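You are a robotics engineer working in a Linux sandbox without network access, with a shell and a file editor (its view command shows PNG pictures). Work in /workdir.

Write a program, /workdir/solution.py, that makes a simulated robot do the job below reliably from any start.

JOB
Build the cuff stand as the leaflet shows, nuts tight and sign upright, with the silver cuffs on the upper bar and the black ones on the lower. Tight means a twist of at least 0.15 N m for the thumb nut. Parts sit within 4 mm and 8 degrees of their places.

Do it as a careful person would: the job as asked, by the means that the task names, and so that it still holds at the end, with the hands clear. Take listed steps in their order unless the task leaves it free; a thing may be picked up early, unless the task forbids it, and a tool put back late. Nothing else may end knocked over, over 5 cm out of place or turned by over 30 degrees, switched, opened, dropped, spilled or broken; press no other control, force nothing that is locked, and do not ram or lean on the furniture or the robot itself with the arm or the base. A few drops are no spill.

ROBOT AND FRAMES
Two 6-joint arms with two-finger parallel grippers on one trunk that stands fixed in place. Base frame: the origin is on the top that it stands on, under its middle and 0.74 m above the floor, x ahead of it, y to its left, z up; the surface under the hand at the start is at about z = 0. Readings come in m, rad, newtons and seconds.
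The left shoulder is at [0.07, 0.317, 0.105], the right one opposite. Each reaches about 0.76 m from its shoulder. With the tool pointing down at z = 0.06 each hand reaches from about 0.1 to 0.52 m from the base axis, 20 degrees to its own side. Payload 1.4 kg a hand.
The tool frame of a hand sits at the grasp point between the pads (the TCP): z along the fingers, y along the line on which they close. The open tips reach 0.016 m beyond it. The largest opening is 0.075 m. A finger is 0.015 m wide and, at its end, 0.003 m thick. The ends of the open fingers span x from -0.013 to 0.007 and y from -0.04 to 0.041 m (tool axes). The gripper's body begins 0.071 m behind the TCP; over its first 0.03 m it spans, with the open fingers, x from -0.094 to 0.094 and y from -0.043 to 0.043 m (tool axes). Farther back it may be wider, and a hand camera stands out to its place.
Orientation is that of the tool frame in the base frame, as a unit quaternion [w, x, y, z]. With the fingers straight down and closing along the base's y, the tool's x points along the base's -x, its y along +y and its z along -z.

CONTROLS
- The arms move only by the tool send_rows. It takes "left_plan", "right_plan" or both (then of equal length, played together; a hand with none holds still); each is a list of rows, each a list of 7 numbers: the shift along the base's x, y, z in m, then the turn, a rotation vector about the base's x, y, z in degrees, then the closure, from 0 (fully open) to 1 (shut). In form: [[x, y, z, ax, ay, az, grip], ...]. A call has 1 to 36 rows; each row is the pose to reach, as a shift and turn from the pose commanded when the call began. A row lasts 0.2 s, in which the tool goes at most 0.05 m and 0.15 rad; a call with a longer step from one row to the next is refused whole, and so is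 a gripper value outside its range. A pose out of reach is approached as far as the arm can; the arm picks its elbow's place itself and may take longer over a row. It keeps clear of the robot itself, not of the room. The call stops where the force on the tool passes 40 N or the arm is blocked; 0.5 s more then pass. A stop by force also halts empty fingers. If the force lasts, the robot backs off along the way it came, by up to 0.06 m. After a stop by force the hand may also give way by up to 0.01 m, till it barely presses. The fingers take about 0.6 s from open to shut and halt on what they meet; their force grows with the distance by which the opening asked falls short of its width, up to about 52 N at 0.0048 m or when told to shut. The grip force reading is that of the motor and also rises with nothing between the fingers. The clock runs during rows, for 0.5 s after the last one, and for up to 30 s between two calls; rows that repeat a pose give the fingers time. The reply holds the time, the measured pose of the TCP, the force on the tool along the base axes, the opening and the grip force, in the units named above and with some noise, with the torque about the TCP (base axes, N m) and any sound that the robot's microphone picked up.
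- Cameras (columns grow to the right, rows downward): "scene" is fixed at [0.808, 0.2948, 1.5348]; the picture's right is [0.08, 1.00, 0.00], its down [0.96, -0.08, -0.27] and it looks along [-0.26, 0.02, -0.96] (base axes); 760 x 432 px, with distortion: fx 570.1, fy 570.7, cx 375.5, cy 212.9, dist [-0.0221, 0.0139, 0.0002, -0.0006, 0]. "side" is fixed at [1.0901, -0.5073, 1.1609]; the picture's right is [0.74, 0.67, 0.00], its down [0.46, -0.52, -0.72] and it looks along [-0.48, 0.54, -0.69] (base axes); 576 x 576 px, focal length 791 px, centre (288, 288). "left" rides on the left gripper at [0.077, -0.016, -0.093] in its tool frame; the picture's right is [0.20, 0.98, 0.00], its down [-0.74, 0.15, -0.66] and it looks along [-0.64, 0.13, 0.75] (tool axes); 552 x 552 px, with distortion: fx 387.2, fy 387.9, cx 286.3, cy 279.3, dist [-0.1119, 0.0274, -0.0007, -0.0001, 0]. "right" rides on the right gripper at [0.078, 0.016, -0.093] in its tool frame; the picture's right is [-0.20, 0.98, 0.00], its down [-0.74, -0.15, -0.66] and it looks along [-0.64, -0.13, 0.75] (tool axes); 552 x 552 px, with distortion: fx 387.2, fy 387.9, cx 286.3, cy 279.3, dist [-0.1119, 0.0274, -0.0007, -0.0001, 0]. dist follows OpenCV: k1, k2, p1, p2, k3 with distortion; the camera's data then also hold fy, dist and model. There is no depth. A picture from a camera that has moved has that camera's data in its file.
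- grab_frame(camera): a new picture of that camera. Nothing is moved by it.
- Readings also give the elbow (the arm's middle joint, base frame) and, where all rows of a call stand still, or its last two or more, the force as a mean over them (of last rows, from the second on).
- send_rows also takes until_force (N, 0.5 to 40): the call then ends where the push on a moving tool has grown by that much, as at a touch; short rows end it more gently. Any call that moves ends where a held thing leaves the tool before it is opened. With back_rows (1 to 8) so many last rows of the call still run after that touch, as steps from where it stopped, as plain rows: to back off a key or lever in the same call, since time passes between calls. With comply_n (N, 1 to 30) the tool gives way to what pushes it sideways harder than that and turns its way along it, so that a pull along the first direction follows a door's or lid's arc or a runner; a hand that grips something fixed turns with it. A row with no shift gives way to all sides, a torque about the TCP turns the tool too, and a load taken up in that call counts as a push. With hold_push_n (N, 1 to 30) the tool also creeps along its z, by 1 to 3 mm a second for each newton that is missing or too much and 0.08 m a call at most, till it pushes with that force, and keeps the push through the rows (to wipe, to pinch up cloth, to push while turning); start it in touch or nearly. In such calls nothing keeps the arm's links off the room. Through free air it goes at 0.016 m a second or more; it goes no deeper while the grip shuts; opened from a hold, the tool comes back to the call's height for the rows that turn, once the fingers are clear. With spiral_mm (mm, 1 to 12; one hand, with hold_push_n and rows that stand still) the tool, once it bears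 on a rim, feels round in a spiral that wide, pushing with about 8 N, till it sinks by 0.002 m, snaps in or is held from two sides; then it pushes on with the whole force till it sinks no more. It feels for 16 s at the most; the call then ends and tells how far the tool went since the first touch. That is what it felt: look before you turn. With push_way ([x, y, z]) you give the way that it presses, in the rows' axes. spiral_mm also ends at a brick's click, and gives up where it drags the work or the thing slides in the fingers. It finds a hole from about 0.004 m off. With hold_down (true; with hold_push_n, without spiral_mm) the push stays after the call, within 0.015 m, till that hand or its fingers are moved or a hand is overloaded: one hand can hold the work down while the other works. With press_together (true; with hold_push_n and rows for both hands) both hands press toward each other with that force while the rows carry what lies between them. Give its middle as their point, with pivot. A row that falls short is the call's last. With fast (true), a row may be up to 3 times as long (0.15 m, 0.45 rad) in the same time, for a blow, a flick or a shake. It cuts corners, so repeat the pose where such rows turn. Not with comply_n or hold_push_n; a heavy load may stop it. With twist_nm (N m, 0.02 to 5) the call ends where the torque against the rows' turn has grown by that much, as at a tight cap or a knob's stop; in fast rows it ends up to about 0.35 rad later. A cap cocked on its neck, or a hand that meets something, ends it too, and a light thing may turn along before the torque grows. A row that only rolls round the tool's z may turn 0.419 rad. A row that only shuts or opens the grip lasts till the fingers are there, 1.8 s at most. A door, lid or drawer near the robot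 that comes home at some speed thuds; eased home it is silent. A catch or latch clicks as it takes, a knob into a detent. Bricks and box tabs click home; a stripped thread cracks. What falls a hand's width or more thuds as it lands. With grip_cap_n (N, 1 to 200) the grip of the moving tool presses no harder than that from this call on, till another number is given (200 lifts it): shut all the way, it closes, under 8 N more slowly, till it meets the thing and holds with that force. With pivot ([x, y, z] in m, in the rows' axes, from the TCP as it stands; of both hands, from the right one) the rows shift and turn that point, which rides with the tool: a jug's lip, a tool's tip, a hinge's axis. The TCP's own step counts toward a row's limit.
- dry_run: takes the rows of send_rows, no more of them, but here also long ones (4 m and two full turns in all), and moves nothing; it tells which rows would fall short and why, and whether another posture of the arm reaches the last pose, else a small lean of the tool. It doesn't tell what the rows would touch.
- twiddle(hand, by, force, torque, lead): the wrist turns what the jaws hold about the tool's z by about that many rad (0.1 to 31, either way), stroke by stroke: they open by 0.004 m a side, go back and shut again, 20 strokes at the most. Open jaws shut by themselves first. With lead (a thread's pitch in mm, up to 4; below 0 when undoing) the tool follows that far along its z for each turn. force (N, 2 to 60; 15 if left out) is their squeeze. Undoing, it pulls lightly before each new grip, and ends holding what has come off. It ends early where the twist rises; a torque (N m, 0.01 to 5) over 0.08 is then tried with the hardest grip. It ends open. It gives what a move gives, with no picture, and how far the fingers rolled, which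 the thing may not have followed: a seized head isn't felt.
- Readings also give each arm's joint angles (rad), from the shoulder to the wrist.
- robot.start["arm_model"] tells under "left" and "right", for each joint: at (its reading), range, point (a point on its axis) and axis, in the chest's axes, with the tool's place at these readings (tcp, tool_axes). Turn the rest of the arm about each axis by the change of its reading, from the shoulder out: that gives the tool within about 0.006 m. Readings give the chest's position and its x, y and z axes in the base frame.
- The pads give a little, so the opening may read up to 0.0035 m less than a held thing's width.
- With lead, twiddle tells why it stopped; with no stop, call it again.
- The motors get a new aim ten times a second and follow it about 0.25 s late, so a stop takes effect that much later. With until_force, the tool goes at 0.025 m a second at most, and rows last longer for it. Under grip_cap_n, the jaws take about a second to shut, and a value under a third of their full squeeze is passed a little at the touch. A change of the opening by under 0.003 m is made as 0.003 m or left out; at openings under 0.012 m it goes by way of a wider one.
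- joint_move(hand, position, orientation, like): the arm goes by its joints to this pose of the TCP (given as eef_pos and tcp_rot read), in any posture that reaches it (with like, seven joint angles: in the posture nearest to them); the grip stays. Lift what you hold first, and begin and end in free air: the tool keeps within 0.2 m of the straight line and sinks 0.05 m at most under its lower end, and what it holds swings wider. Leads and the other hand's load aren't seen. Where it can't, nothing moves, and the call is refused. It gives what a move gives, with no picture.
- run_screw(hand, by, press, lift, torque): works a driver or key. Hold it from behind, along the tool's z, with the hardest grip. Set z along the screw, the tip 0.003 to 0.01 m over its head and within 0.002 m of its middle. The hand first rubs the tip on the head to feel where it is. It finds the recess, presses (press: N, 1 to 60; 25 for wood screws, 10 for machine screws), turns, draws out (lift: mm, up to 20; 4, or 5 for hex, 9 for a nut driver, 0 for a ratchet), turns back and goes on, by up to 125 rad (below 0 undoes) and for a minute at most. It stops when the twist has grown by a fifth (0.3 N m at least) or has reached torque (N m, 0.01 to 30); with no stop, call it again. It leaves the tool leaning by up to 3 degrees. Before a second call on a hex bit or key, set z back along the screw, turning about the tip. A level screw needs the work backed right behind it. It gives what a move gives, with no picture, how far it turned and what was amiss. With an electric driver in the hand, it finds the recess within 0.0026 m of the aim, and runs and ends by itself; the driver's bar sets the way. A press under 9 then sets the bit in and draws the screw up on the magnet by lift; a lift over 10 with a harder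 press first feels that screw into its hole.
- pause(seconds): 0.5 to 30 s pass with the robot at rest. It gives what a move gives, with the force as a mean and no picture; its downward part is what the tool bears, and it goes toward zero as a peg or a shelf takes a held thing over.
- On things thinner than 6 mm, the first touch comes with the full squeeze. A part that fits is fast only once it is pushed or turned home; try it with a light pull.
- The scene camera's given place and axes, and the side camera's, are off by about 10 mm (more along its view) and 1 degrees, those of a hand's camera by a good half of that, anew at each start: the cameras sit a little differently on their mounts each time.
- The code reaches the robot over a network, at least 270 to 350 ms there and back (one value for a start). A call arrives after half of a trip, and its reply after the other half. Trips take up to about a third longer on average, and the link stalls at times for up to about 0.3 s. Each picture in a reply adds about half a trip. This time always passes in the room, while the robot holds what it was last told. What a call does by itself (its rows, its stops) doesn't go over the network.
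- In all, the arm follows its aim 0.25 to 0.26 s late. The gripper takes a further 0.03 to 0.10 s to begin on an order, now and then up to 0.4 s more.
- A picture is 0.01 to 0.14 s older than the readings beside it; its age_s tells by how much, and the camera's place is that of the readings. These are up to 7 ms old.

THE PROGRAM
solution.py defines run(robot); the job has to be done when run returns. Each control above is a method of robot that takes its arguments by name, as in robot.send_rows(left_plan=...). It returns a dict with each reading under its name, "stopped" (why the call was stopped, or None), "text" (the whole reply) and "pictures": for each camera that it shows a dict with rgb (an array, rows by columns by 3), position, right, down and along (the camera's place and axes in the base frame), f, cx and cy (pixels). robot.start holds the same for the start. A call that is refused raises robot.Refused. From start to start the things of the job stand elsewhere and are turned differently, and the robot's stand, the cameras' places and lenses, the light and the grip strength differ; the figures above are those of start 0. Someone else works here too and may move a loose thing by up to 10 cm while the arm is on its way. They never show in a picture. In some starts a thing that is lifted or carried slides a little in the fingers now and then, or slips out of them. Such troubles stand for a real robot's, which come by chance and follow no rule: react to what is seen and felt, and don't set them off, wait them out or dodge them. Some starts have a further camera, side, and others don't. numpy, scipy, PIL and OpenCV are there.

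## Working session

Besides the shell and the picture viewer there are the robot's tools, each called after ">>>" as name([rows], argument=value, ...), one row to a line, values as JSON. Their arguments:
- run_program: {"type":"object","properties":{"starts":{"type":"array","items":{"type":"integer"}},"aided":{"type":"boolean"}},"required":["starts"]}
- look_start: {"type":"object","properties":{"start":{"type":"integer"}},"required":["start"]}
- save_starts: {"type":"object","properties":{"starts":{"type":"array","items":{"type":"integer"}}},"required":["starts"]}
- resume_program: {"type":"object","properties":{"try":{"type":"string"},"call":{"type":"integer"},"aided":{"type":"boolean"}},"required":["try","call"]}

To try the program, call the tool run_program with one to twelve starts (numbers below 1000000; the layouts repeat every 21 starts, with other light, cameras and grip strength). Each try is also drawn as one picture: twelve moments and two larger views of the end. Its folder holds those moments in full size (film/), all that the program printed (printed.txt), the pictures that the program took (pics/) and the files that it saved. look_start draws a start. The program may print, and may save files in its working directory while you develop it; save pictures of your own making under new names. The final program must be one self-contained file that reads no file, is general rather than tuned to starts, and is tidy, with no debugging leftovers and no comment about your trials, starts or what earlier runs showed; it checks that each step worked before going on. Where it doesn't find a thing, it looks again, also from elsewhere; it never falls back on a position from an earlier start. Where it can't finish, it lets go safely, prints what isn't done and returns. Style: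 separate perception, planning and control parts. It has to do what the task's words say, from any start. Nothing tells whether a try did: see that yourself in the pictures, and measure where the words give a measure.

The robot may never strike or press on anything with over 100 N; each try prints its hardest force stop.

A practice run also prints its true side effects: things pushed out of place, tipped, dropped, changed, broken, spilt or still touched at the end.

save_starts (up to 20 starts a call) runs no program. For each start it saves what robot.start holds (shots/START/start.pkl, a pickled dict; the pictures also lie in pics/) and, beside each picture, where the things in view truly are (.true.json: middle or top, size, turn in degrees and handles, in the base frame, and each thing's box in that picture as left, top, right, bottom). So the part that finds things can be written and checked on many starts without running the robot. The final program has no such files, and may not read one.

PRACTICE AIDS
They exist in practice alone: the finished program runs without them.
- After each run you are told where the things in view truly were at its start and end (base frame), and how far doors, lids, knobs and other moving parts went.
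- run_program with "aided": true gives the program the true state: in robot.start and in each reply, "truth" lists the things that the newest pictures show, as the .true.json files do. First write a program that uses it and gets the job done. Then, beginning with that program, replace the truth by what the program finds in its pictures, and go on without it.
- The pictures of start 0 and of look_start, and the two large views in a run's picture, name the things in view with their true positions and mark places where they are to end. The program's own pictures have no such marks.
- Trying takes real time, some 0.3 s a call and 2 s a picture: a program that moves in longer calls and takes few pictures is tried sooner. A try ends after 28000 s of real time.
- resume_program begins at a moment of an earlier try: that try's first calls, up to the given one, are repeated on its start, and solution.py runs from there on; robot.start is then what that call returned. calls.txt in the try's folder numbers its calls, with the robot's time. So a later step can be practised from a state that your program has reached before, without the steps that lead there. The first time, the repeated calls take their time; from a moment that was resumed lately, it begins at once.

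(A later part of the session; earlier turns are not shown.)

```bash
cd /workdir; cat src/d_parts.py
```

```text
from b_arm import *  # dev


# ----------------------------------------------------------------------------------------------
# The parts: their shapes (mm), how they may be held, and where the leaflet puts them
# ----------------------------------------------------------------------------------------------

BOARD_TOP = 0.009
BASE_HEIGHT = 0.026
SLOT_Y, SLOT_DEPTH, SHORT_Y, TALL_Y, HOLE = -63.2, 10, -22.2, 51.95, 14.95
SHORT_BODY, TALL_BODY, TENON, SPIGOT, STUD = 60, 145, 19, 46, 10
BAR_LENGTH, BAR_WIDTH, NUT_HEIGHT, THREAD, PITCH = 228, 46, 12.2, 6.5, 1
CUFF_LENGTH, CUFF_WIDTH, CUFF_BORE, CUFF_PLACE = 45, 65, 59, 56
CUFF_GAP, CUFF_FACET = 24 * DEG, 26 * DEG  # half of the opening, and each of the twelve flats


def turns(axes, angles):
    """A stack of poses, turned about the axes by the angles."""
    T = np.tile(np.eye(4), (len(angles), 1, 1))
    T[:, :3, :3] = Rotation.from_rotvec(np.asarray(axes) * np.asarray(angles)[:, None]).as_matrix()
    return T


def shifts(x=0.0, y=0.0, z=0.0):
    """A stack of poses, shifted by so many mm."""
    offsets = np.stack(np.broadcast_arrays(x, y, z), axis=-1) * MM
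    T = np.tile(np.eye(4), offsets.shape[:-1] + (1, 1))
    T[..., :3, 3] = offsets
    return T


def pinch(random, count, tilt, depths):
    """Tool poses that pinch the origin along y from above, tilted about y by up to so many degrees."""
    depth = random.uniform(*depths, count)
    return (turns(Z, np.pi * random.integers(2, size=count)) @ turns(Y, random.uniform(-tilt, tilt, count) * DEG)
            @ turn(Y, np.pi) @ shifts(x=4.5 - 0.42 * depth, z=-depth))


def dip(tilt, offset):
    """The tool's pose, tilted by so many degrees, with the fingertips' corners offset mm from the origin."""
    return shift(x=-offset * MM) @ turn(Y, (180 - tilt) * DEG) @ shift(x=-0.007, z=-0.0155)


class Kind:
    """A sort of part. Its z is up once it is fitted."""
    weight = 0.0
    squeeze, pace = 30, 0.7     # how hard it is gripped (N), and at what share of the top speed it is carried
    creep = ((0.15, 0.1, 0.15), (0.1, 0.2, 0.1))  # how it may shift in the fingers between two pictures
    flat = False                # whether the pads hold it by flat faces
    blur = spread(0.15, 0.1)    # the least error of its pose in one picture
    least_share = 0.55          # of its edges that have to be found for it to count as seen
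    material = None             # what it has to look made of, where its edges alone could mislead
    play = spread(0.5, 2)       # how loosely it sits at its place
    twins = [pose()]            # the turns that leave it the same
    rest = None                 # its pose when it lies on a level top at the origin
    stances = [pose()]          # from there, the poses that look alike from afar
    rolls = []                  # the turns about its x that show only from along it
    askew = []                  # from there, the poses in which it may be let go if the hand cannot lay it level

    def grasps(self, random, count, rough):
        """Tool poses in the part's axes, the width held, and how much each is to be avoided.

        Rough grasps are good enough for shifting the part, though not for fitting it."""
        raise NotImplementedError

    def lyings(self):
        """The poses in which it may be laid down at the origin, level first, and how much each is to be avoided."""
        poses = [self.rest @ stance for stance in (pose(), *self.askew)]
        return [(shift(z=-carry(T, self.shape.points)[:, 2].min()) @ T, 8 * apart(self.rest, T)[1]) for T in poses]


class Board(Kind):
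    shape = Shape([box(840, 340, (-9, 0))], spacing=8)
    spots = np.mgrid[-0.39:0.4:0.01, -0.14:0.15:0.01, :1].reshape(3, -1).T


class Holder(Kind):
    shape = Shape([box(60, 40, (0, 14))])
    rest, material = pose(), 'oak'


class Base(Kind):
    shape = Shape([box(200, 156, (-26, 0))], rectangle(0, SHORT_Y, HOLE, HOLE, 0) + rectangle(0, TALL_Y, HOLE, HOLE, 0)
                  + rectangle(0, SLOT_Y, 82, 4.2, 0), 3)
    balls = np.array([(x, y, -24, 2) for x in np.linspace(-98, 98, 13) for y in np.linspace(-76, 76, 10)]) * MM
    weight, squeeze = 0.75, 200
    blur = spread(0.1, 0.03)
    rest = shift(z=BASE_HEIGHT)
    stances = [pose(), turn(Z, np.pi)]
    hole_grasps = [(shift(y=(SHORT_Y + TALL_Y) / 2 * MM) @ turn(Z, side) @ dip(tilt, offset), cost)
                   for tilt, offset, cost in ((38, 1, 0), (28, 3, 1), (18, 4.5, 2.5)) for side in (0, np.pi)]
    hooks = [shift(y=SHORT_Y * MM) @ turn(Z, k * np.pi / 2) @ dip(38, 1) for k in range(4)]


class Sign(Kind):
    shape = Shape([box(80, 3, 45.3, 0.9)])
    balls = np.array([(x, 0, z, 2) for x in np.linspace(-38, 38, 9) for z in (-20.5, -10, 0, 10, 20.5)]) * MM
    twins = [pose(), turn(Z, np.pi)]
    weight, flat, material = 0.015, True, 'cream'
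    play = spread((0.7, 1, 0.3), (3, 0.3, 0.6))

    def grasps(self, random, count, rough):
        x, z = random.uniform(-25, 25, count), random.uniform(3, 14, count)
        G = shifts(x=x, z=z) @ pinch(random, count, 60, (4, 9))
        return G, np.full(count, 3 * MM), (x / 25) ** 2 + 1 + G[:, 2, 2]


class Post(Kind):
    twins = [turn(Z, k * np.pi / 2) for k in range(4)]
    squeeze, flat = 200, True
    play = spread(0.3, 2)

    def __init__(self, body):
        self.body, top = body, body + SPIGOT
        self.shape = Shape([prism(4, [(-TENON, 11.5), (2.85 - TENON, 14.1), (0, 14.1)]), box(20, 20, (0, body), 1.05),
                            prism(4, [(body, 10.05), (top - 5, 10.05), (top, 5.5)]),
                            prism(16, [(top, 5.4), (top + STUD - 0.8, 5.4), (top + STUD, 4)])], spacing=1.2)
        self.balls = np.array([(0, 0, z, 10 if 10 <= z <= body - 10 else 7)
                               for z in range(7 - TENON, top + STUD, 8)]) * MM
        self.weight = 0.03 + 0.0003 * body
        self.rest = shift(z=0.01) @ turn(Y, np.pi / 2) @ shift(z=-body / 2 * MM)
        self.stances = [pose(), shift(z=(2 * body + SPIGOT + 6) * MM) @ turn(X, np.pi)]

    def grasps(self, random, count, rough):
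        z = random.uniform(12, self.body - 7, count)
        G = (shifts(z=z) @ turns(Z, np.pi / 2 * random.integers(4, size=count)) @ turn(Y, np.pi / 2)
             @ pinch(random, count, 50, (6, 11)))
        return G, np.full(count, 20 * MM), ((z - 45) / 30) ** 2


class Bar(Kind):
    shape = Shape([box(34, BAR_WIDTH, BAR_WIDTH, 1.3), prism(48, [(-114, 33), (-106.2, 45), (106.2, 45), (114, 33)], 0)],
                  2 * (rectangle(0, 0, 11.3, 11.3, 23) + rectangle(0, 0, 11.3, 11.3, -23, -1)))
    balls = np.array([(x, 0, 0, 23) for x in np.linspace(-95, 95, 15)]) * MM
    twins = [pose(), turn(Z, np.pi), turn(X, np.pi), turn(Y, np.pi)]
    weight, squeeze = 0.15, 50
    play = spread(0.5, (1, 1, 4))
    rest = shift(z=0.023)
    stances = list(turns(X, np.array([0, -14, 14, -30, 30, 90]) * DEG))

    def grasps(self, random, count, rough):
        on_block = random.random(count) < (0.1 if rough else 0.4)
        x = random.choice([-1, 1], count) * random.uniform(29, 85 if rough else 40, count)
        x = np.where(on_block, random.uniform(-5, 5, count), x)
        roll = np.where(on_block, np.pi / 2 * random.integers(4, size=count), random.uniform(-np.pi, np.pi, count))
        G = (shifts(x=x) @ turns(X, roll) @ shifts(z=on_block * random.uniform(0, 12, count))
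             @ pinch(random, count, 42, (2, 10)))
        return G, np.full(count, BAR_WIDTH * MM), (x / 30) ** 2


class Nut(Kind):
    shape = Shape([prism(24, [(-6.1, 23.7), (6.1, 23.7)])], circle(6.55, 6.1) + circle(6.55, -6.1, -1), 1.5)
    balls = np.array([(6 * np.cos(a), 6 * np.sin(a), 0, 6) for a in np.arange(6) * np.pi / 3]) * MM
    twins = [turn(Z, k * np.pi / 12) @ flip for flip in (pose(), turn(X, np.pi)) for k in range(24)]
    weight = 0.04
    play = spread((0.4, 0.4, 0.8), (1, 1, 0.1))
    rest = shift(z=0.006)
    stances = [pose(), *(shift(z=0.006) @ turns(Z, np.arange(6) * 30 * DEG) @ turn(X, np.pi / 2))]
    askew = list(turns(X, np.array([12, 24]) * DEG))

    def grasps(self, random, count, rough):
        G = (turns(X, np.pi * random.integers(2, size=count)) @ turns(Z, random.uniform(0, np.pi, count))
             @ shifts(z=random.uniform(1, 3, count)) @ pinch(random, count, 75 if rough else 42, (8, 12)))
        return G, np.full(count, 24 * MM), 0 * G[:, 0, 0]


class Cuff(Kind):
    twins = [pose(), turn(Z, np.pi)]
    weight, squeeze, pace = 0.06, 25, 0.4
    creep = ((0.8, 0.3, 0.8), (1, 1, 1))
    blur, least_share = spread(0.8, 1), 0.42
    play = spread((2, 1.5, 0.7), (4, 2, 2))
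    rest = shift(z=CUFF_WIDTH / 2 * np.cos(CUFF_GAP) * MM)
    stances = [*turns(Z, np.array([0, -30, 30, -60, 60, 90]) * DEG),
               *(shift(z=-0.007) @ turn(Y, np.pi / 2) @ turns(X, np.arange(8) * 45 * DEG))]
    rolls = list(turns(X, np.arange(14) * np.pi / 7))
    askew = [*turns(Y, np.array([-10, 10, -90, 90]) * DEG), *turns(X, np.array([-15, 15, -63, 63, -115, 115, -167, 167]) * DEG)]

    def __init__(self):
        self.shape = Ring(CUFF_LENGTH - 1, CUFF_WIDTH, CUFF_BORE, CUFF_GAP)
        self.balls = np.array([(*(x * X + (CUFF_WIDTH + CUFF_BORE) / 4 * way), 1.5)
                               for x in (-21, 0, 21) for way in self.shape.ways]) * MM

    def grasps(self, random, count, rough):
        by_rims = rough & (random.random(count) < 0.3)
        x = random.uniform(-8, 8, count)
        roll = CUFF_FACET * random.integers(-2, 3, count) + np.pi * rough * random.integers(2, size=count)
        off_flat = rough * random.integers(2, size=count) * random.uniform(-0.5, 0.5, count)
        across = shifts(x=x) @ turns(X, roll + off_flat * CUFF_FACET) @ pinch(random, count, 80, (-2, 6 + 3 * rough))
        rims = (turns(X, random.uniform(-130, 130, count) * DEG) @ shifts(z=(CUFF_WIDTH + CUFF_BORE) / 4)
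                @ turn(Z, np.pi / 2) @ pinch(random, count, 30, (-6, 1)))
        return (np.where(by_rims[:, None, None], rims, across), np.where(by_rims, CUFF_LENGTH, CUFF_WIDTH) * MM,
                np.where(by_rims, 2.0, (x / 12) ** 2 + (2 * np.abs(off_flat) if rough else (np.sin(roll) / 0.5) ** 2)))


BOARD, HOLDER, BASE, SIGN, BAR, NUT = Board(), Holder(), Base(), Sign(), Bar(), Nut()
SHORT_POST, TALL_POST, SILVER_CUFF, BLACK_CUFF = Post(SHORT_BODY), Post(TALL_BODY), Cuff(), Cuff()

STOCK = [('base', BASE), ('bar', BAR), ('bar', BAR), ('tall post', TALL_POST), ('short post', SHORT_POST),
         ('black cuff', BLACK_CUFF), ('black cuff', BLACK_CUFF), ('silver cuff', SILVER_CUFF),
         ('silver cuff', SILVER_CUFF), ("sign's holder", HOLDER), ('nut', NUT), ('nut', NUT)]

Step = namedtuple('Step', 'name kind seat way')


def from_above(travel, y=0.0, z=0.0):
    """A way down onto a place: well over it, just before the parts meet, half on, home."""
    return shifts(y=y, z=z + np.array([travel + 14, travel + 3, travel / 2, 0]))


def onto_stud(body):
    """A nut's way down to the start of the thread, and a first turn on it."""
    way = from_above(STUD - THREAD, z=body + BAR_WIDTH + THREAD + NUT_HEIGHT / 2)
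    return np.concatenate([way, way[-1] @ turns(Z, np.array([-20, -40, -60]) * DEG)])


def from_end(side):
    """A cuff's way along a bar: off its end, just before it, half on, at its place, hanging."""
    clear = (BAR_LENGTH + CUFF_LENGTH) / 2
    return shifts(x=side * np.array([clear + 20, clear + 6, clear - 40, CUFF_PLACE, CUFF_PLACE]),
                  z=np.array([0, 0, 0, 0, (BAR_WIDTH - CUFF_BORE) / 2]))


INTO_HOLDER = from_above(9, z=27.5)
LEAFLET = [
    Step('sign', SIGN, 'base', from_above(SLOT_DEPTH, SLOT_Y, 22.5 - SLOT_DEPTH)),
    Step('short post', SHORT_POST, 'base', from_above(TENON, SHORT_Y)),
    Step('tall post', TALL_POST, 'base', from_above(TENON, TALL_Y)),
    Step('lower bar', BAR, 'short post', from_above(SPIGOT + STUD, z=SHORT_BODY + BAR_WIDTH / 2)),
    Step('upper bar', BAR, 'tall post', from_above(SPIGOT + STUD, z=TALL_BODY + BAR_WIDTH / 2)),
    Step('lower nut', NUT, 'short post', onto_stud(SHORT_BODY)),
    Step('upper nut', NUT, 'tall post', onto_stud(TALL_BODY)),
    Step('first silver cuff', SILVER_CUFF, 'upper bar', from_end(1)),
    Step('second silver cuff', SILVER_CUFF, 'upper bar', from_end(-1)),
    Step('first black cuff', BLACK_CUFF, 'lower bar', from_end(1)),
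    Step('second black cuff', BLACK_CUFF, 'lower bar', from_end(-1)),
]
```

```bash
cd /workdir; cat src/e_belief.py src/e2_eyes.py
```

```text
from c_vision import *  # dev


# ----------------------------------------------------------------------------------------------
# Perception: one Kalman filter over the arm's errors, the cameras' places and the things' poses
# ----------------------------------------------------------------------------------------------

def adjoint(T):
    """Carries a small motion from a pose's own axes to those that the pose is given in."""
    A = np.kron(np.eye(2), T[:3, :3])
    A[:3, 3:] = np.cross(T[:3, 3], T[:3, :3].T).T
    return A


def level_spread(T, shifts_mm, turns_deg):
    """Like spread, but given along the world's axes for a thing at T."""
    A = np.kron(np.eye(2), T[:3, :3].T)
    return A @ spread(shifts_mm, turns_deg) @ A.T


class Frame:
    """A pose, with its small motion for a change in each of the filter's unknowns."""

    def __init__(self, T, gain):
        self.T, self.gain = T, gain

    def __matmul__(self, other):
        T, gain = (other.T, other.gain) if isinstance(other, Frame) else (other, 0)
        return Frame(self.T @ T, adjoint(inverse(T)) @ self.gain + gain)

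    def inverse(self):
        return Frame(inverse(self.T), -adjoint(self.T) @ self.gain)


MISSING, SIGHTED, SURE = range(3)

LEAFLET_CORNER = Shape([box((-200, 0), 600, (0, 300))], spacing=500)
TRUNK = Shape([prism(12, [(0, 100), (90, 100)]), prism(12, [(0, 50), (900, 50)])], spacing=500)
FOOT_PLATE = Shape([box((-40, 45), 204, (0, 8)), prism(12, [(0, 100), (60, 100)])], spacing=500)
OTHER_ARM = Shape([box((-110, 400), 150, (-300, 130))], spacing=500)


class Body:
    """Something with a pose of its own, which is given in its parent's axes or the world's."""
    fallen = False

    def __init__(self, name, kind, slot):
        self.name, self.kind, self.slot = name, kind, slot
        self.T = self.parent = self.sighting = None
        self.state = MISSING

    @property
    def placed(self):
        return self.T is not None and (self.parent is None or self.parent.slot is None or self.parent.placed)

    @property
    def balls(self):
        """The balls that stand for it, in its parent's axes."""
        return np.c_[carry(self.T, self.kind.balls[:, :3]), self.kind.balls[:, 3]]


class Belief:
    OFFSET_DOUBT = np.array([1.5, 1.5, 1.5, 2.5, 2.5, 2.5]) * DEG
    FLEX = np.array([0, 0.05, 0.05, 0.4, 0.4, 0.4]) * DEG
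    PLAY = np.array([0, 0, 0, 0.1, 0.1, 0.1]) * DEG
    WOBBLE = np.array([0.08, 0.05, 0.06, 0.12, 0.12, 0.12]) * DEG

    def __init__(self, arm, posture, other_hand):
        self.arm, self.posture, self.opening, self.load = arm, posture, FULL_OPENING, 0.0
        self.other_hand = other_hand
        self.errors = np.array([np.zeros(6), self.FLEX, self.PLAY, np.zeros(6)])
        self.P = np.diag(np.r_[self.OFFSET_DOUBT, 0.7 * self.FLEX, 0.8 * self.PLAY, self.WOBBLE] ** 2)
        self.bodies = []
        self.hand = Body('hand', None, None)
        self.foot, self.camera, self.scene = self.add('foot'), self.add('hand camera'), self.add('scene camera')
        self.board, self.sign = self.add('board', BOARD), self.add('sign', SIGN)
        self.stock = [self.add(name, kind) for name, kind in STOCK]
        self.base, self.holder = (next(body for body in self.stock if body.kind is kind) for kind in (BASE, HOLDER))
        self.place(self.foot, pose(arm.foot), spread((8, 5, 3), (0.5, 0.8, 0.3)))
        self.place(self.camera, CAMERA_MOUNT, spread((3, 4, 5.5), 0.4), self.hand)
        self.sign_in_holder()

    def add(self, name, kind=None):
        body = Body(name, kind, slice(len(self.P), len(self.P) + 6))
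        self.P = np.pad(self.P, (0, 6))
        self.bodies.append(body)
        return body

    def sign_in_holder(self):
        self.place(self.sign, INTO_HOLDER[-1], spread((2, 0.7, 0.4), (2, 0.3, 0.5)), self.holder)

    def things(self):
        return [body for body in self.bodies if body.kind and body.placed]

    def fixtures(self):
        """Shapes and poses of what is to be kept clear of besides: the leaflet behind the board, and the robot."""
        placed = [(TRUNK, pose()), (FOOT_PLATE, pose(self.arm.foot)), (OTHER_ARM, self.other_hand)]
        if self.board.T is not None:
            corners = carry(self.board.T, BOARD.shape.corners)
            rear, edge = corners[:, 0].min(), max(corners[:, 1].mean() + 0.03, self.arm.foot[1] + 0.1)
            placed.append((LEAFLET_CORNER, shift(rear - 0.01, edge + 0.3) @ turn(Y, -27 * DEG)))
        return placed

    def place(self, body, T, covariance, parent=None, state=SURE):
        """Forgets all about the body and starts from this pose."""
        body.T, body.parent, body.state, body.sighting = T, parent, state, None
        self.P[body.slot], self.P[:, body.slot] = 0, 0
        self.loosen(body, covariance)

    def loosen(self, body, covariance):
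        self.P[body.slot, body.slot] += covariance

    def attach(self, body, parent, stance=pose()):
        """From now on the body moves with that parent, or with nothing; it may be given another stance."""
        frame = (self.frame(body) if parent is None else self.between(parent, body)) @ stance
        change = np.eye(len(self.P))
        change[body.slot] = frame.gain
        self.P = change @ self.P @ change.T
        body.T, body.parent = frame.T, parent

    def snapshot(self):
        return self.P.copy(), self.errors.copy(), [body.T for body in self.bodies]

    def restore(self, snapshot):
        self.P, self.errors, poses = snapshot
        for body, T in zip(self.bodies, poses):
            body.T = T

    def arrive(self, posture):
        """A new reading of the joints; the more a joint has turned, the less its wobble is known."""
        turned = np.abs(posture - self.posture)
        kept = np.r_[np.ones(18), np.exp(-turned / 0.05 - turned.max() / 0.3), np.ones(len(self.P) - 24)]
        self.P *= np.outer(kept, kept)
        self.P[18:24, 18:24] += np.diag(self.WOBBLE ** 2 * (1 - kept[18:24] ** 2))
        self.errors[3] *= kept[18:24]
        self.posture = posture

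    def _error_terms(self, postures):
        torques = self.arm.weight_torques(postures, self.load)
        return np.stack([np.ones_like(torques), torques, np.tanh(torques / 0.05), np.ones_like(torques)], axis=-2)

    def true_postures(self, readings):
        return readings + (self._error_terms(readings) * self.errors).sum(-2)

    def readings_for(self, postures):
        guess = 2 * postures - self.true_postures(postures)
        return guess + postures - self.true_postures(guess)

    @property
    def stand(self):
        """Carries the arm's own axes to the world's."""
        return self.foot.T @ pose(-self.arm.foot)

    def frame(self, body):
        gain = np.zeros((6, len(self.P)))
        if body is self.hand:
            tools = self.arm.forward(self.true_postures(self.posture) + 1e-5 * np.eye(7, 6, -1))
            joints = np.array([motion_between(tools[0], T) / 1e-5 for T in tools[1:]]).T
            gain[:, :24] = np.hstack([joints * terms for terms in self._error_terms(self.posture)])
            return self.frame(self.foot) @ pose(-self.arm.foot) @ Frame(tools[0], gain)
        gain[:, body.slot] = np.eye(6)
        own = Frame(body.T, gain)
        return own if body.parent is None else self.frame(body.parent) @ own

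    def between(self, origin, body):
        return self.frame(origin).inverse() @ self.frame(body)

    def where(self, body):
        if body is self.hand:
            return self.stand @ self.arm.forward(self.true_postures(self.posture))
        return body.T if body.parent is None else self.where(body.parent) @ body.T

    def doubt(self, frame):
        return frame.gain @ self.P @ frame.gain.T

    def spot_doubt(self, body, origin=None):
        """How far the body's origin may be off, in the world or from another body."""
        frame = self.frame(body) if origin is None else self.between(origin, body)
        return np.sqrt(np.trace(self.doubt(frame)[:3, :3]))

    def observe(self, frame, T, information):
        """Takes in that the frame is at T, as surely as the information matrix says."""
        weight = information @ np.linalg.inv(np.eye(6) + self.doubt(frame) @ information)
        blend_in = self.P @ frame.gain.T @ weight
        change = blend_in @ motion_between(frame.T, T)
        self.P = self.P - blend_in @ frame.gain @ self.P
        self.P = (self.P + self.P.T) / 2
        self.errors += change[:24].reshape(4, 6)
        for body in self.bodies:
            if body.T is not None:
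                body.T = nudged(body.T, change[body.slot])
from e_belief import *  # dev


# ----------------------------------------------------------------------------------------------
# Perception: what the hand camera tells about things whose places are roughly known
# ----------------------------------------------------------------------------------------------

def plausible(expected, T, covariance):
    off = motion_between(expected, T)
    return off @ np.linalg.solve(covariance, off) < 20


def floored(information, covariance):
    """The information that is left when a further error is reckoned with."""
    return information @ np.linalg.inv(np.eye(6) + covariance @ information)


class Eyes:
    def __init__(self, robot, belief):
        self.robot, self.belief = robot, belief
        self.picture = self.hand = self.fingers = self.board_tone = None

    def snap(self):
        belief = self.belief
        self.picture = Picture(self.robot.grab_frame(camera='left')['pictures']['left'])
        belief.arrive(belief.arm.backward(self.picture.given_pose @ inverse(CAMERA_MOUNT)))
        self.hand, self.fingers = hand_shape(belief.opening)

    def screens(self, body):
        """What may hide the body, in the camera's axes."""
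        belief = self.belief
        eye = inverse(belief.where(belief.camera))
        others = [(other.kind.shape, eye @ belief.where(other), 0.7 * MM) for other in belief.things()
                  if other is not body and other.kind is not BOARD]
        return [(self.hand, inverse(belief.camera.T), 0.8 * MM), *others]

    def share_in_view(self, body):
        """How much of the body's edges should show in the picture."""
        T, shape = self.belief.between(self.belief.camera, body).T, body.kind.shape
        if not self.picture.contains(self.picture.project(carry(T, shape.points))).any():
            return 0.0
        shown = len(Sight(self.picture, shape, T, self.screens(body)).points)
        return shown / max(len(shape.seen_from(inverse(T)[:3, 3])), 1)

    def see_fingers(self):
        frame = self.belief.between(self.belief.camera, self.belief.hand)
        match = match_edges(self.picture, self.fingers, frame.T, self.belief.doubt(frame) + spread(0.3, 0.1))
        note('fingers', match, frame)  # dev
        if match.share > 0.6:
            self.belief.observe(frame, match.T, floored(match.information, spread(0.1, 0.03)))

    def see(self, body, slack=None):
        """Whether the body shows about where it is believed to be; if so, the belief is sharpened.

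        Slack is the covariance of a move that it may have made since it was last seen."""
        belief, kind, screens = self.belief, body.kind, self.screens(body)
        frame = belief.between(belief.camera, body)
        doubt = 2 * belief.doubt(frame) + spread(0.5, 0.2)
        match, moved = match_edges(self.picture, kind.shape, frame.T, doubt, screens), 0
        if slack is not None:
            other = match_edges(self.picture, kind.shape, frame.T, doubt + slack, screens)
            off = motion_between(frame.T, other.T)
            surprise = off @ floored(other.information, doubt) @ off
            if surprise > 12 and (other.share > match.share + 0.04 or not plausible(frame.T, match.T, doubt)):
                note('(tight)', match, frame)  # dev
                match, moved = other, slack
        seen = match.share > kind.least_share and match.count > 15 and plausible(frame.T, match.T, doubt + moved)
        seen = seen and (not kind.material or self.looks_right(body, match.T))
        note(body.name, match, frame, seen, belief)  # dev
        if seen:
            blur = kind.blur + (spread(0.3, 0.8) if body.parent is belief.hand else 0)
            belief.loosen(body, moved)
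            belief.observe(frame, match.T, floored(match.information, blur))
        return seen

    def tones_at(self, body, points):
        """The picture's tones at those of the points on a body (camera's axes) that show."""
        return tones_of(sample(self.picture.rgb, self.picture.project(points[self.picture.shows(points, self.screens(body))])))

    def looks_right(self, body, T):
        """Whether the picture has the body's colour within its outline at T."""
        belief, shape = self.belief, body.kind.shape
        board = self.tones_at(belief.board, carry(belief.between(belief.camera, belief.board).T, BOARD.spots))
        if len(board) > 20:
            self.board_tone = np.median(board, axis=0)
        own = self.tones_at(body, carry(T, 0.8 * shape.points + 0.2 * shape.corners.mean(0)))
        if self.board_tone is None or not len(own):
            return False
        print('      tone', body.name, np.round(np.median(own, axis=0) - self.board_tone, 2), round(unlikeness(np.median(own, axis=0) - self.board_tone, body.kind.material), 1))  # dev
        return unlikeness(np.median(own, axis=0) - self.board_tone, body.kind.material) < 13

    def see_lying(self, body):
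        """The same for a loose thing, which may lie tilted on an edge, or have rolled."""
        belief = self.belief
        from_its_end = abs(unit(belief.between(body, belief.camera).T[:3, 3])[0]) > np.cos(55 * DEG)
        if from_its_end and self.share_in_view(body) > 0.7:
            self.choose_stance(body, body.kind.rolls)
        return self.see(body, level_spread(belief.where(body), (4, 4, 7), (14, 14, 6)))

    def recognise(self, body):
        """The same for a thing that was only sighted from afar, and may lie in any of its stances."""
        if not any(other.parent is body for other in self.belief.things()):
            self.choose_stance(body, body.kind.stances)
        return self.see_lying(body)

    def choose_stance(self, body, stances):
        belief, screens = self.belief, self.screens(body)

        def merit(stance):
            frame = belief.between(belief.camera, body) @ stance
            slack = level_spread(belief.where(body) @ stance, (2, 2, 4), (7, 7, 2))
            match = match_edges(self.picture, body.kind.shape, frame.T, 2 * belief.doubt(frame) + slack, screens)
            note('(stance %s)' % np.round(rotation_vector(stance[:3, :3]) / DEG), match, frame)  # dev
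            off = motion_between(frame.T, match.T)[3:]
            return match.share - 0.15 * np.linalg.norm(off) - 0.04 * min(apart(pose(), stance)[1], 1.2)

        if len(stances) > 1:
            belief.attach(body, body.parent, max(stances, key=merit))


def note(name, match, frame, seen=None, belief=None):  # dev
    K = np.repeat([1000, 57.3], 3)  # dev
    print('      see', name, seen, 'share %.2f n %d' % (match.share, match.count), 'off', np.round(motion_between(frame.T, match.T) * K, 1), '' if belief is None else 'sd %s' % np.round(np.sqrt(np.diag(belief.doubt(frame))) * K, 1))  # dev
```

```bash
cd /workdir; cat src/e3_finding.py; cat dev/drv.py
```

```text
from e2_eyes import *  # dev


# ----------------------------------------------------------------------------------------------
# Perception: finding things anywhere on the table by their colours, in a picture from above
# ----------------------------------------------------------------------------------------------

# How a kind looks from above as it lies. Patches are (material, weight, x range, y range, height), in mm; the
# look repeats after period degrees, tells the turn to within doubt degrees, and a clear score is not chance.
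Look = namedtuple('Look', 'period doubt clear patches')


def post_look(body):
    half = body / 2
    return Look(360, 4, 0.66, [('dark wood', 1, (-half, half), (-9, 9), 18),
                               ('brass', 0.5, (half + 2, half + SPIGOT + 4), (-4, 4), 18)])


LOOKS = {
    BASE: Look(180, 2.5, 0.66, [('dark wood', 1, (-99, 99), (-77, 77), 26)]),
    BAR: Look(180, 3, 0.66, [('velvet', 1, (-112, -19), (-22, 22), 30), ('velvet', 1, (19, 112), (-22, 22), 30),
                             ('dark wood', 0.3, (-15, 15), (-22, 22), 30)]),
    TALL_POST: post_look(TALL_BODY),
    SHORT_POST: post_look(SHORT_BODY),
    BLACK_CUFF: Look(180, 12, 0.5, [('black', 1, (-22, 22), (-31, 31), 40)]),
    SILVER_CUFF: Look(180, 12, 0.45, [('silver', 1, (-22, 22), (-31, 31), 40)]),
    HOLDER: Look(180, 6, 0.15, [('oak', 1, (-29, 29), (-19, 19), 12), ('cream', 0.25, (-38, 38), (-2, 2), 20),
                                ('cream', 0.25, (-38, 38), (-2, 2), 47)]),
    NUT: Look(1, 0.1, 0.5, [('brass', 1, (-10, 10), (-10, 10), 12)]),
}
Find = namedtuple('Find', 'score T')


class Overview:
    """A picture, laid out as a map of the table that tells of each spot what it seems made of."""
    CELL, CORNER, CELLS = 0.0025, np.array([0.0, -0.3]), (310, 530)

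    def __init__(self, picture, camera):
        self.camera = camera
        self.picture = picture.shrunk(min(1.0, camera[2, 3] / picture.focal[0] / 0.002), picture.rgb)
        self.tones = tones_of(cv2.GaussianBlur(self.picture.rgb, (0, 0), 1.0))
        self.open = np.ones(self.tones.shape[:2], np.float32)
        self.spots = self.CORNER + self.CELL * np.moveaxis(np.indices(self.CELLS), 0, 2)
        self.shares = {}

    def pixels(self, points):
        return self.picture.project(carry(inverse(self.camera), points))

    def plan(self, image, z):
        """An image of the picture's size as a map of the level z, with zeros out of view."""
        pixels = self.pixels(np.dstack([self.spots, np.full(self.CELLS, z)]))
        return np.float32(sample(image, pixels) * self.picture.contains(pixels, 0))

    def stencil(self, xs, ys, yaw, radius, grow=0):
        """How much of each cell about the origin a turned rectangle (mm) covers."""
        cell = self.CELL / MM
        u, v = np.indices((2 * int(radius / cell) + 1,) * 2) - int(radius / cell)
        x, y = cell * (u * np.cos(yaw) + v * np.sin(yaw)), cell * (v * np.cos(yaw) - u * np.sin(yaw))
        inside = np.min([x - xs[0], xs[1] - x, y - ys[0], ys[1] - y], axis=0) + grow
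        return np.float32(np.clip(inside / cell + 0.5, 0, 1))

    def peak(self, scores, yaws):
        k, i, j = np.unravel_index(scores.argmax(), scores.shape)
        return Find(scores[k, i, j], shift(*self.spots[i, j]) @ turn(Z, yaws[k]))

    def find_board(self):
        """The rectangle that is greenest against its surroundings."""
        seen, redness = self.plan(self.open, BOARD_TOP), self.plan(self.tones[..., 1], BOARD_TOP)
        least = np.percentile(redness[seen > 0.5], 8)
        green = np.float32(np.clip(1 - (redness - least) / 0.07, -1, 1) * seen)
        yaws, scores = np.arange(75, 105.1) * DEG, []
        for yaw, scale in itertools.product(yaws, (0.975, 1, 1.025, 1.05)):
            ends = np.array([-scale, scale])
            inner, outer = (self.stencil(414 * ends, 164 * ends, yaw, 510, grow) for grow in (0, 25))
            rim = outer - inner
            scores.append(cv2.filter2D(green, -1, inner / inner.sum() - rim / rim.sum(), borderType=cv2.BORDER_CONSTANT))
        best = self.peak(np.array(scores) / 2, yaws.repeat(4))
        return best._replace(T=shift(z=BOARD_TOP) @ best.T)

    def hide(self, outlines, margin=0.0):
        """Leaves out of account what lies within each set of points."""
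        for points in outlines:
            ahead = carry(inverse(self.camera), points)
            if (ahead[:, 2] > 0.02).all():
                hull = cv2.convexHull(np.int32(np.round(self.picture.project(ahead))))
                cv2.fillConvexPoly(self.open, hull, 0)
                cv2.polylines(self.open, [hull], True, 0, 1 + round(2 * margin * self.picture.focal[0] / ahead[:, 2].mean()))

    def sort_colours(self, board):
        """Tells the materials apart by their colours against the board's; False if too little of it shows."""
        spots = self.pixels(carry(board, BOARD.spots))
        spots = spots[self.picture.contains(spots) & (sample(self.open, spots) > 0.5)]
        if len(spots) < 60:
            return False
        tones = sample(self.tones, spots)
        tones = self.tones - np.median(tones[tones[:, 1] < np.percentile(tones[:, 1], 15) + 0.05], axis=0)
        grey = np.log(self.picture.rgb.mean(2) + 8)
        grain = np.sqrt(cv2.GaussianBlur((grey - cv2.GaussianBlur(grey, (0, 0), 1.3)) ** 2, (0, 0), 1.5))
        likely = {name: (1 + unlikeness(tones, name) / 6) ** -4.5 for name in MATERIALS}
        total = sum(likely.values()) - likely['cream'] + 0.01
        self.shares = {name: np.float32(likely[name] / total) for name in likely}
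        self.shares['cream'] = self.shares['silver'] + self.shares['glare']
        self.shares['brass'] += self.shares['glare']
        for name in ('black', 'silver'):
            self.shares[name] *= np.clip(grain / 0.06 - 0.7, 0, 1)
        return True

    def scores(self, kind, yaws, level=BOARD_TOP):
        """For each turn and spot, how well the kind's patches are filled, less what spills round them."""
        patches = LOOKS[kind].patches
        radius = max(np.hypot(np.abs(xs).max(), np.abs(ys).max()) for _, _, xs, ys, _ in patches) + 14
        on_base = level > BOARD_TOP + BASE_HEIGHT / 2
        weight = sum(share for material, share, *_ in patches if not (on_base and material == 'dark wood'))
        scores = np.zeros((len(yaws), *self.CELLS), np.float32)
        for (material, height), alike in itertools.groupby(patches, lambda patch: (patch[0], patch[4])):
            plan, alike = self.plan(self.shares[material] * self.open, level + height * MM), list(alike)
            for k, yaw in enumerate(yaws):
                inner, near, far = ([self.stencil(*patch[2:4], yaw, radius, grow) for patch in alike] for grow in (0, 3, 12))
                rim = np.max(far, axis=0) - np.max(near, axis=0)
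                kernel = sum(patch[1] * (area / area.sum() - rim / rim.sum()) for patch, area in zip(alike, inner))
                scores[k] += cv2.filter2D(plan, -1, kernel / weight, borderType=cv2.BORDER_CONSTANT)
        return scores * self.amid_board() if kind is HOLDER else scores

    def amid_board(self):
        """For each spot, how surely the board lies all round it; the holder has nearly the table's colour."""
        ring = self.stencil((-65, 65), (-65, 65), 0, 70) - self.stencil((-40, 40), (-40, 40), 0, 70)
        bare, shown = (cv2.filter2D(self.plan(image, BOARD_TOP), -1, ring)
                       for image in (self.open * self.shares['board'], self.open))
        return np.clip((bare / (shown + 1) - 0.4) / 0.15, 0, 1)

    def find(self, kind, ground, shunned):
        """The likeliest pose of such a thing on the ground (the board or the base), away from the shunned places."""
        yaws = np.arange(0, LOOKS[kind].period, 5 if kind.shape.radius > 0.1 else 10) * DEG
        beyond = -0.015 if kind is HOLDER else 0.13 if ground.kind is BOARD else 0.03
        aside = np.abs((self.spots - ground.T[:2, 3]) @ ground.T[:2, :2])
        allowed = (aside < ground.kind.shape.corners.max(0)[:2] + beyond).all(2)
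        for place in shunned:
            allowed &= np.linalg.norm(self.spots - place[:2], axis=2) > 0.02
        level = BOARD_TOP + BASE_HEIGHT * (ground.kind is BASE)
        score, T = self.peak(self.scores(kind, yaws, level) * allowed, yaws)
        return Find(score, shift(z=level) @ T @ kind.rest)

    def find_again(self, kind, T):
        """The best find close to a pose, or None if a thing there would be partly hidden or does not lie as usual."""
        pixels, lying = self.pixels(carry(T, kind.shape.points)), T @ inverse(kind.rest)
        odd = abs(lying[2, 2]) < 0.7 if kind is NUT else abs(lying[2, 0]) > 0.7
        odd |= T[2, 3] - kind.rest[2, 3] > BOARD_TOP + BASE_HEIGHT / 2
        if odd or (sample(self.open, pixels) * self.picture.contains(pixels)).mean() < 0.97:
            return None
        yaws = [heading(lying[:3, 0])]
        near = np.linalg.norm(self.spots - lying[:2, 3], axis=2) < 0.03
        score, T = self.peak(np.where(near, self.scores(kind, yaws), -1), yaws)
        return Find(score, shift(z=BOARD_TOP) @ T @ kind.rest)


class Scout:
    """Keeps stock of the loose things, with the scene camera and the hand camera."""
    BALL = unit(np.array(list(itertools.product((-1, 0, 1), repeat=3))))

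    def __init__(self, robot, belief):
        self.robot, self.belief = robot, belief
        self.mistakes, self.board_score = [], 0.25
        belief.place(belief.scene, Picture(robot.start['pictures']['scene']).given_pose, spread((8, 8, 12), 0.8))

    def scene_picture(self):
        return Picture(self.robot.grab_frame(camera='scene')['pictures']['scene'])

    def overview(self, picture, camera, leave_out):
        """The picture's map without the robot and the bodies to leave out; None if it shows too little."""
        belief = self.belief
        view = Overview(picture, belief.where(camera))
        links, thick = belief.arm.link_balls(belief.true_postures(belief.posture))
        hand = carry(belief.where(belief.hand), np.vstack([PALM_BALLS[:, :3], opened_fingers(belief.opening)]))
        centres, radii = np.vstack([carry(belief.stand, links), hand]), np.r_[thick, PALM_BALLS[:, 3], FINGER_BALLS[:, 3]]
        view.hide(centres[:, None] + radii[:, None, None] * self.BALL, 0.012 if camera is belief.scene else 0.003)
        if belief.board.state == MISSING or (camera is belief.scene and self.board_score < 0.45):
            board = view.find_board()
            note_find('board', board)  # dev
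            if board.score > self.board_score:
                self.board_score = board.score
                self.sight(belief.board, board.T, camera, 1)
        if belief.board.state == MISSING:
            return None
        view.hide(carry(T, solid.corners) for shape, T in belief.fixtures() for solid in shape.solids)
        for body in leave_out:
            self.hide(view, body)
        return view if view.sort_colours(belief.board.T) else None

    def hide(self, view, body):
        view.hide([carry(self.belief.where(body), solid.corners) for solid in body.kind.shape.solids], 0.003)

    def sight(self, body, T, camera, turn_doubt):
        """Takes in that the camera shows the body lying at T, which is as uncertain as the camera's own place."""
        belief = self.belief
        belief.place(body, T, level_spread(T, (100, 100, 0.3), (0.25, 0.25, turn_doubt)), state=SIGHTED)
        frame = belief.between(camera, body)
        ray, information = unit(inverse(frame.T)[:3, 3]), np.zeros((6, 6))
        information[:3, :3] = (np.eye(3) - np.outer(ray, ray)) / 0.004 ** 2
        belief.observe(frame, frame.T, information)

    def missing(self):
        return [body for body in self.belief.stock if body.state == MISSING]

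    def search(self, picture, camera, strictness=1.0):
        """Looks in the picture for each thing that is missing; for what has fallen, on the base as well."""
        belief = self.belief
        for ground in (belief.board, belief.base) if belief.base.state == SURE else (belief.board,):
            wanted = [body for body in self.missing() if ground is belief.board or body.fallen and body.kind.weight]
            known = [body for body in belief.things() if body.state != MISSING and body not in (belief.board, ground)]
            view = self.overview(picture, camera, known) if wanted else None
            for body in wanted if view else []:
                look = LOOKS[body.kind]
                find = view.find(body.kind, ground, [place for kind, place in self.mistakes if kind is body.kind])
                note_find(body.name, find)  # dev
                if find.score > strictness * look.clear:
                    self.sight(body, find.T, camera, look.doubt)
                    self.hide(view, body)

    def give_up_on(self, body):
        """The body is not where it was thought to be. Only the base, with all on it, is still kept clear of."""
        belief = self.belief
        self.mistakes.append((body.kind, belief.where(body)[:3, 3]))
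        belief.attach(body, None)
        body.state, body.T, body.fallen = MISSING, body.T if body is belief.base else None, True
        if body is belief.sign:
            belief.sign_in_holder()
            belief.holder.state = min(belief.holder.state, SIGHTED)

    def drop_doubles(self, body):
        """Two things cannot be in one place: where the body is in another, the smaller was a mistake."""
        for other in self.belief.stock:
            if other is not body and other.state == body.state == SURE and other.parent is None:
                small, large = sorted((body, other), key=lambda one: one.kind.shape.radius)
                if large.kind.shape.distance(carry(inverse(large.T) @ small.T, small.kind.shape.points)).min() < -0.004:
                    print('   DOUBLE', small.name, large.name)  # dev
                    self.give_up_on(small)

    def notice_moves(self):
        """Looks with the scene camera whether loose things have been moved, and if so, where to."""
        belief, picture, moved = self.belief, self.scene_picture(), []
        riders = [body for body in belief.things() if body.parent not in (None, belief.holder)]
        view = self.overview(picture, belief.scene, riders)
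        for body in belief.stock if view else []:
            loose = body.state == SURE and body.parent is None and body is not belief.holder
            find = loose and view.find_again(body.kind, body.T)
            if find:
                before, body.sighting = body.sighting or Find(LOOKS[body.kind].clear, body.T), find
                if find.score < 0.6 * before.score or np.linalg.norm((find.T - before.T)[:2, 3]) > 0.013:
                    print('   MOVED?', body.name, round(before.score, 2), round(find.score, 2), (find.T - before.T)[:2, 3] * 1000)  # dev
                    body.state, self.mistakes = MISSING, []
                    moved.append(body)
        if moved:
            self.search(picture, belief.scene)
        for body in moved:
            body.state = SIGHTED


def note_find(name, find):  # dev
    print('      find', name, '%.2f' % find.score, np.round(find.T[:2, 3], 3), round(heading(find.T[:3, 0]) / DEG))  # dev
"""dev only: runs the job with checkpoints, overlays and a judge"""
import os; os.environ['OMP_NUM_THREADS']=os.environ['OPENBLAS_NUM_THREADS']='1'
from aid import *
from i_job import *
import glob,traceback,i_job,io
cv2.setNumThreads(1)
class Counter:
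    def __init__(s,robot,n=0): s.r=robot; s.n=n; s.start=robot.start; s.Refused=robot.Refused; s.truth=[]; s.time=robot.start.get('time',0)
    def __getattr__(s,name):
        def f(**k):
            s.n+=1; out=getattr(s.r,name)(**k); s.last=name; s.time=out.get('time',s.time)
            if out.get('truth'): s.truth=out['truth']
            return out
        return f
NAMES={v:k for k,v in KINDS.items()}
class Pk(pickle.Pickler):
    def persistent_id(s,o):
        if isinstance(o,Counter): return 'robot'
        if isinstance(o,Kind): return NAMES[o]
        if isinstance(o,(Picture,Shape)): return 'none'
class Un(pickle.Unpickler):
    def persistent_load(s,k): return s.robot if k=='robot' else KINDS.get(k)
def save(job,robot,tag,done):
    job.hand.play([job.hand.target]); h=job.hand; pools,job.planner.pools=job.planner.pools,{}
    h.reply={k:v for k,v in h.reply.items() if k not in('pictures','truth')}
    f=io.BytesIO(); Pk(f).dump(job); job.planner.pools=pools
    pickle.dump(dict(tag=tag,n=robot.n,time=h.reply['time'],pos=h.reply['left_eef_pos'],done=done,job=f.getvalue()),open('cp_%04d.pkl'%robot.n,'wb'))
    print('== CHECKPOINT',tag,'call',robot.n,'t',h.reply['time'],'cpu %.0f'%time.process_time(),flush=True)
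def unpack(st,robot=None):
    u=Un(io.BytesIO(st['job'])); u.robot=robot; return u.load()
def load(raw):
    t=raw.start['time']
    for f in sorted(glob.glob('/workdir/runs/*_start%d/cp_*.pkl'%start_no()))[::-1]:
        st=pickle.load(open(f,'rb'))
        if abs(st['time']-t)<3 and np.abs(np.subtract(st['pos'],raw.start['left_eef_pos'])).max()<.004: break
    else: raise SystemExit('no checkpoint for t=%s'%t)
    print('resumed',f,st['tag']); robot=Counter(raw,st['n']); return robot,unpack(st,robot),st['done']
def start_no(): return int(os.getcwd().split('start')[-1].split('_')[0])
def overlays(job,robot):
    b=job.belief; snap=Eyes.snap; see=Eyes.see; cur={}
    def snap2(s):
        snap(s); cur.update(n=robot.n,items={}); print('    PIC',robot.n)
    def see2(s,body,*a,**k):
        r=see(s,body,*a,**k); cur['items'][body]=r
        rec=[(x.name,NAMES[x.kind],b.between(b.camera,x).T,cur['items'].get(x)) for x in b.things()]
        pickle.dump(dict(things=rec,opening=b.opening,camera=b.camera.T,world=b.where(b.camera),truth=robot.truth),open('v_%03d.pkl'%cur['n'],'wb')); return r
    Eyes.snap=snap2; Eyes.see=see2
def survey_errors(job):
    from p1 import layout
    L=layout(start_no()%21); b=job.belief; out=[]
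    for x in b.things():
        c=[T for k,T in L if KINDS[k] is x.kind]
        if not c: continue
        W=b.where(x); T=min(c,key=lambda T:apart(T,W)[0]); a=min(apart(T@t,W)[1] for t in x.kind.twins)/DEG
        out.append('%s %s %.0f'%(NAMES[x.kind],np.round((W-T)[:3,3]*1000).astype(int),a))
    print('SURVEY',' | '.join(out))
def judge(things):
    """errors of the parts against the base, from a truth list: (verdict, text)"""
    by=lambda n:[t for t in things if t['name']==n]
    if not by('stand base'): return False,'no base in view'
    B=by('stand base')[0]; T=pose(B['centre'])@turn(Z,B['yaw']*DEG)@shift(z=.013); loc=lambda t:carry(inverse(T),t['centre'])*1000
    if by('cream sign') and loc(by('cream sign')[0])[1]>0: T=T@turn(Z,np.pi)
    yaw=lambda t:wrap(t['yaw']-B['yaw'],180)
    lo,hi=SHORT_BODY+23,TALL_BODY+23
    want=[('sign','cream sign',(0,SLOT_Y,13)),('lbar','velvet bar',(0,SHORT_Y,lo)),('ubar','velvet bar',(0,TALL_Y,hi)),('lnut','thumb nut',(0,SHORT_Y,lo+29.1)),('unut','thumb nut',(0,TALL_Y,hi+29.1))]
    want+=[(k,n,(s*56,y,z-5)) for k,n,y,z in(('S','silver cuff',TALL_Y,hi),('B','black polish cuff',SHORT_Y,lo)) for s in(1,-1)]
    ok,txt=True,[]
    for k,n,p in want:
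        if not by(n): txt.append(k+'?'); continue
        t=min(by(n),key=lambda t:np.linalg.norm(loc(t)-p)); d=loc(t)-p; e=np.linalg.norm(d); y=0 if 'nut' in k else yaw(t); ti=min(t['tilt']%180,180-t['tilt']%180) if k not in 'SB' else t['tilt']
        if e>30 and len(by(n))<2 and k!='sign': txt.append(k+'?'); continue
        bad=e>4 or abs(y)>8 or ti>8; ok&=not bad
        txt.append('%s%s(%.1f %.1f %.1f|%.0f %.0f)'%('!' if bad else '',k,*d,y,ti))
    return ok,' '.join(txt)
def main(raw,last=None):
    out=sys.stdout; sys.stdout=open('log.txt','w',buffering=1)
    if raw.start.get('time',0)>1: robot,job,done=load(raw)
    else: robot=Counter(raw); job=Job(robot); done=[]
    overlays(job,robot); res='DONE'
    try:
        for name,f in job.steps():
            if name in done: continue
            print('==== STEP',name,flush=True)
            if not job.attempt(name,f): res='FAILED at '+name; break
            if name=='finding the parts': survey_errors(job)
            done.append(name); save(job,robot,name,done)
            if name==last: break
        if not last: job.attempt('withdrawing',job.withdraw)
    except Exception: traceback.print_exc(file=sys.stdout); res='CRASH '+traceback.format_exc()[-200:]
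    robot.grab_frame(camera='scene'); pickle.dump(robot.truth,open('end.pkl','wb')); v=judge(robot.truth) if robot.truth and not last else ('','')
    n=sum(l.startswith('a_geometry.Trouble') for l in open('log.txt'))
    print('END',res,*v); print(res,'troubles',n,v[0],file=out)
```

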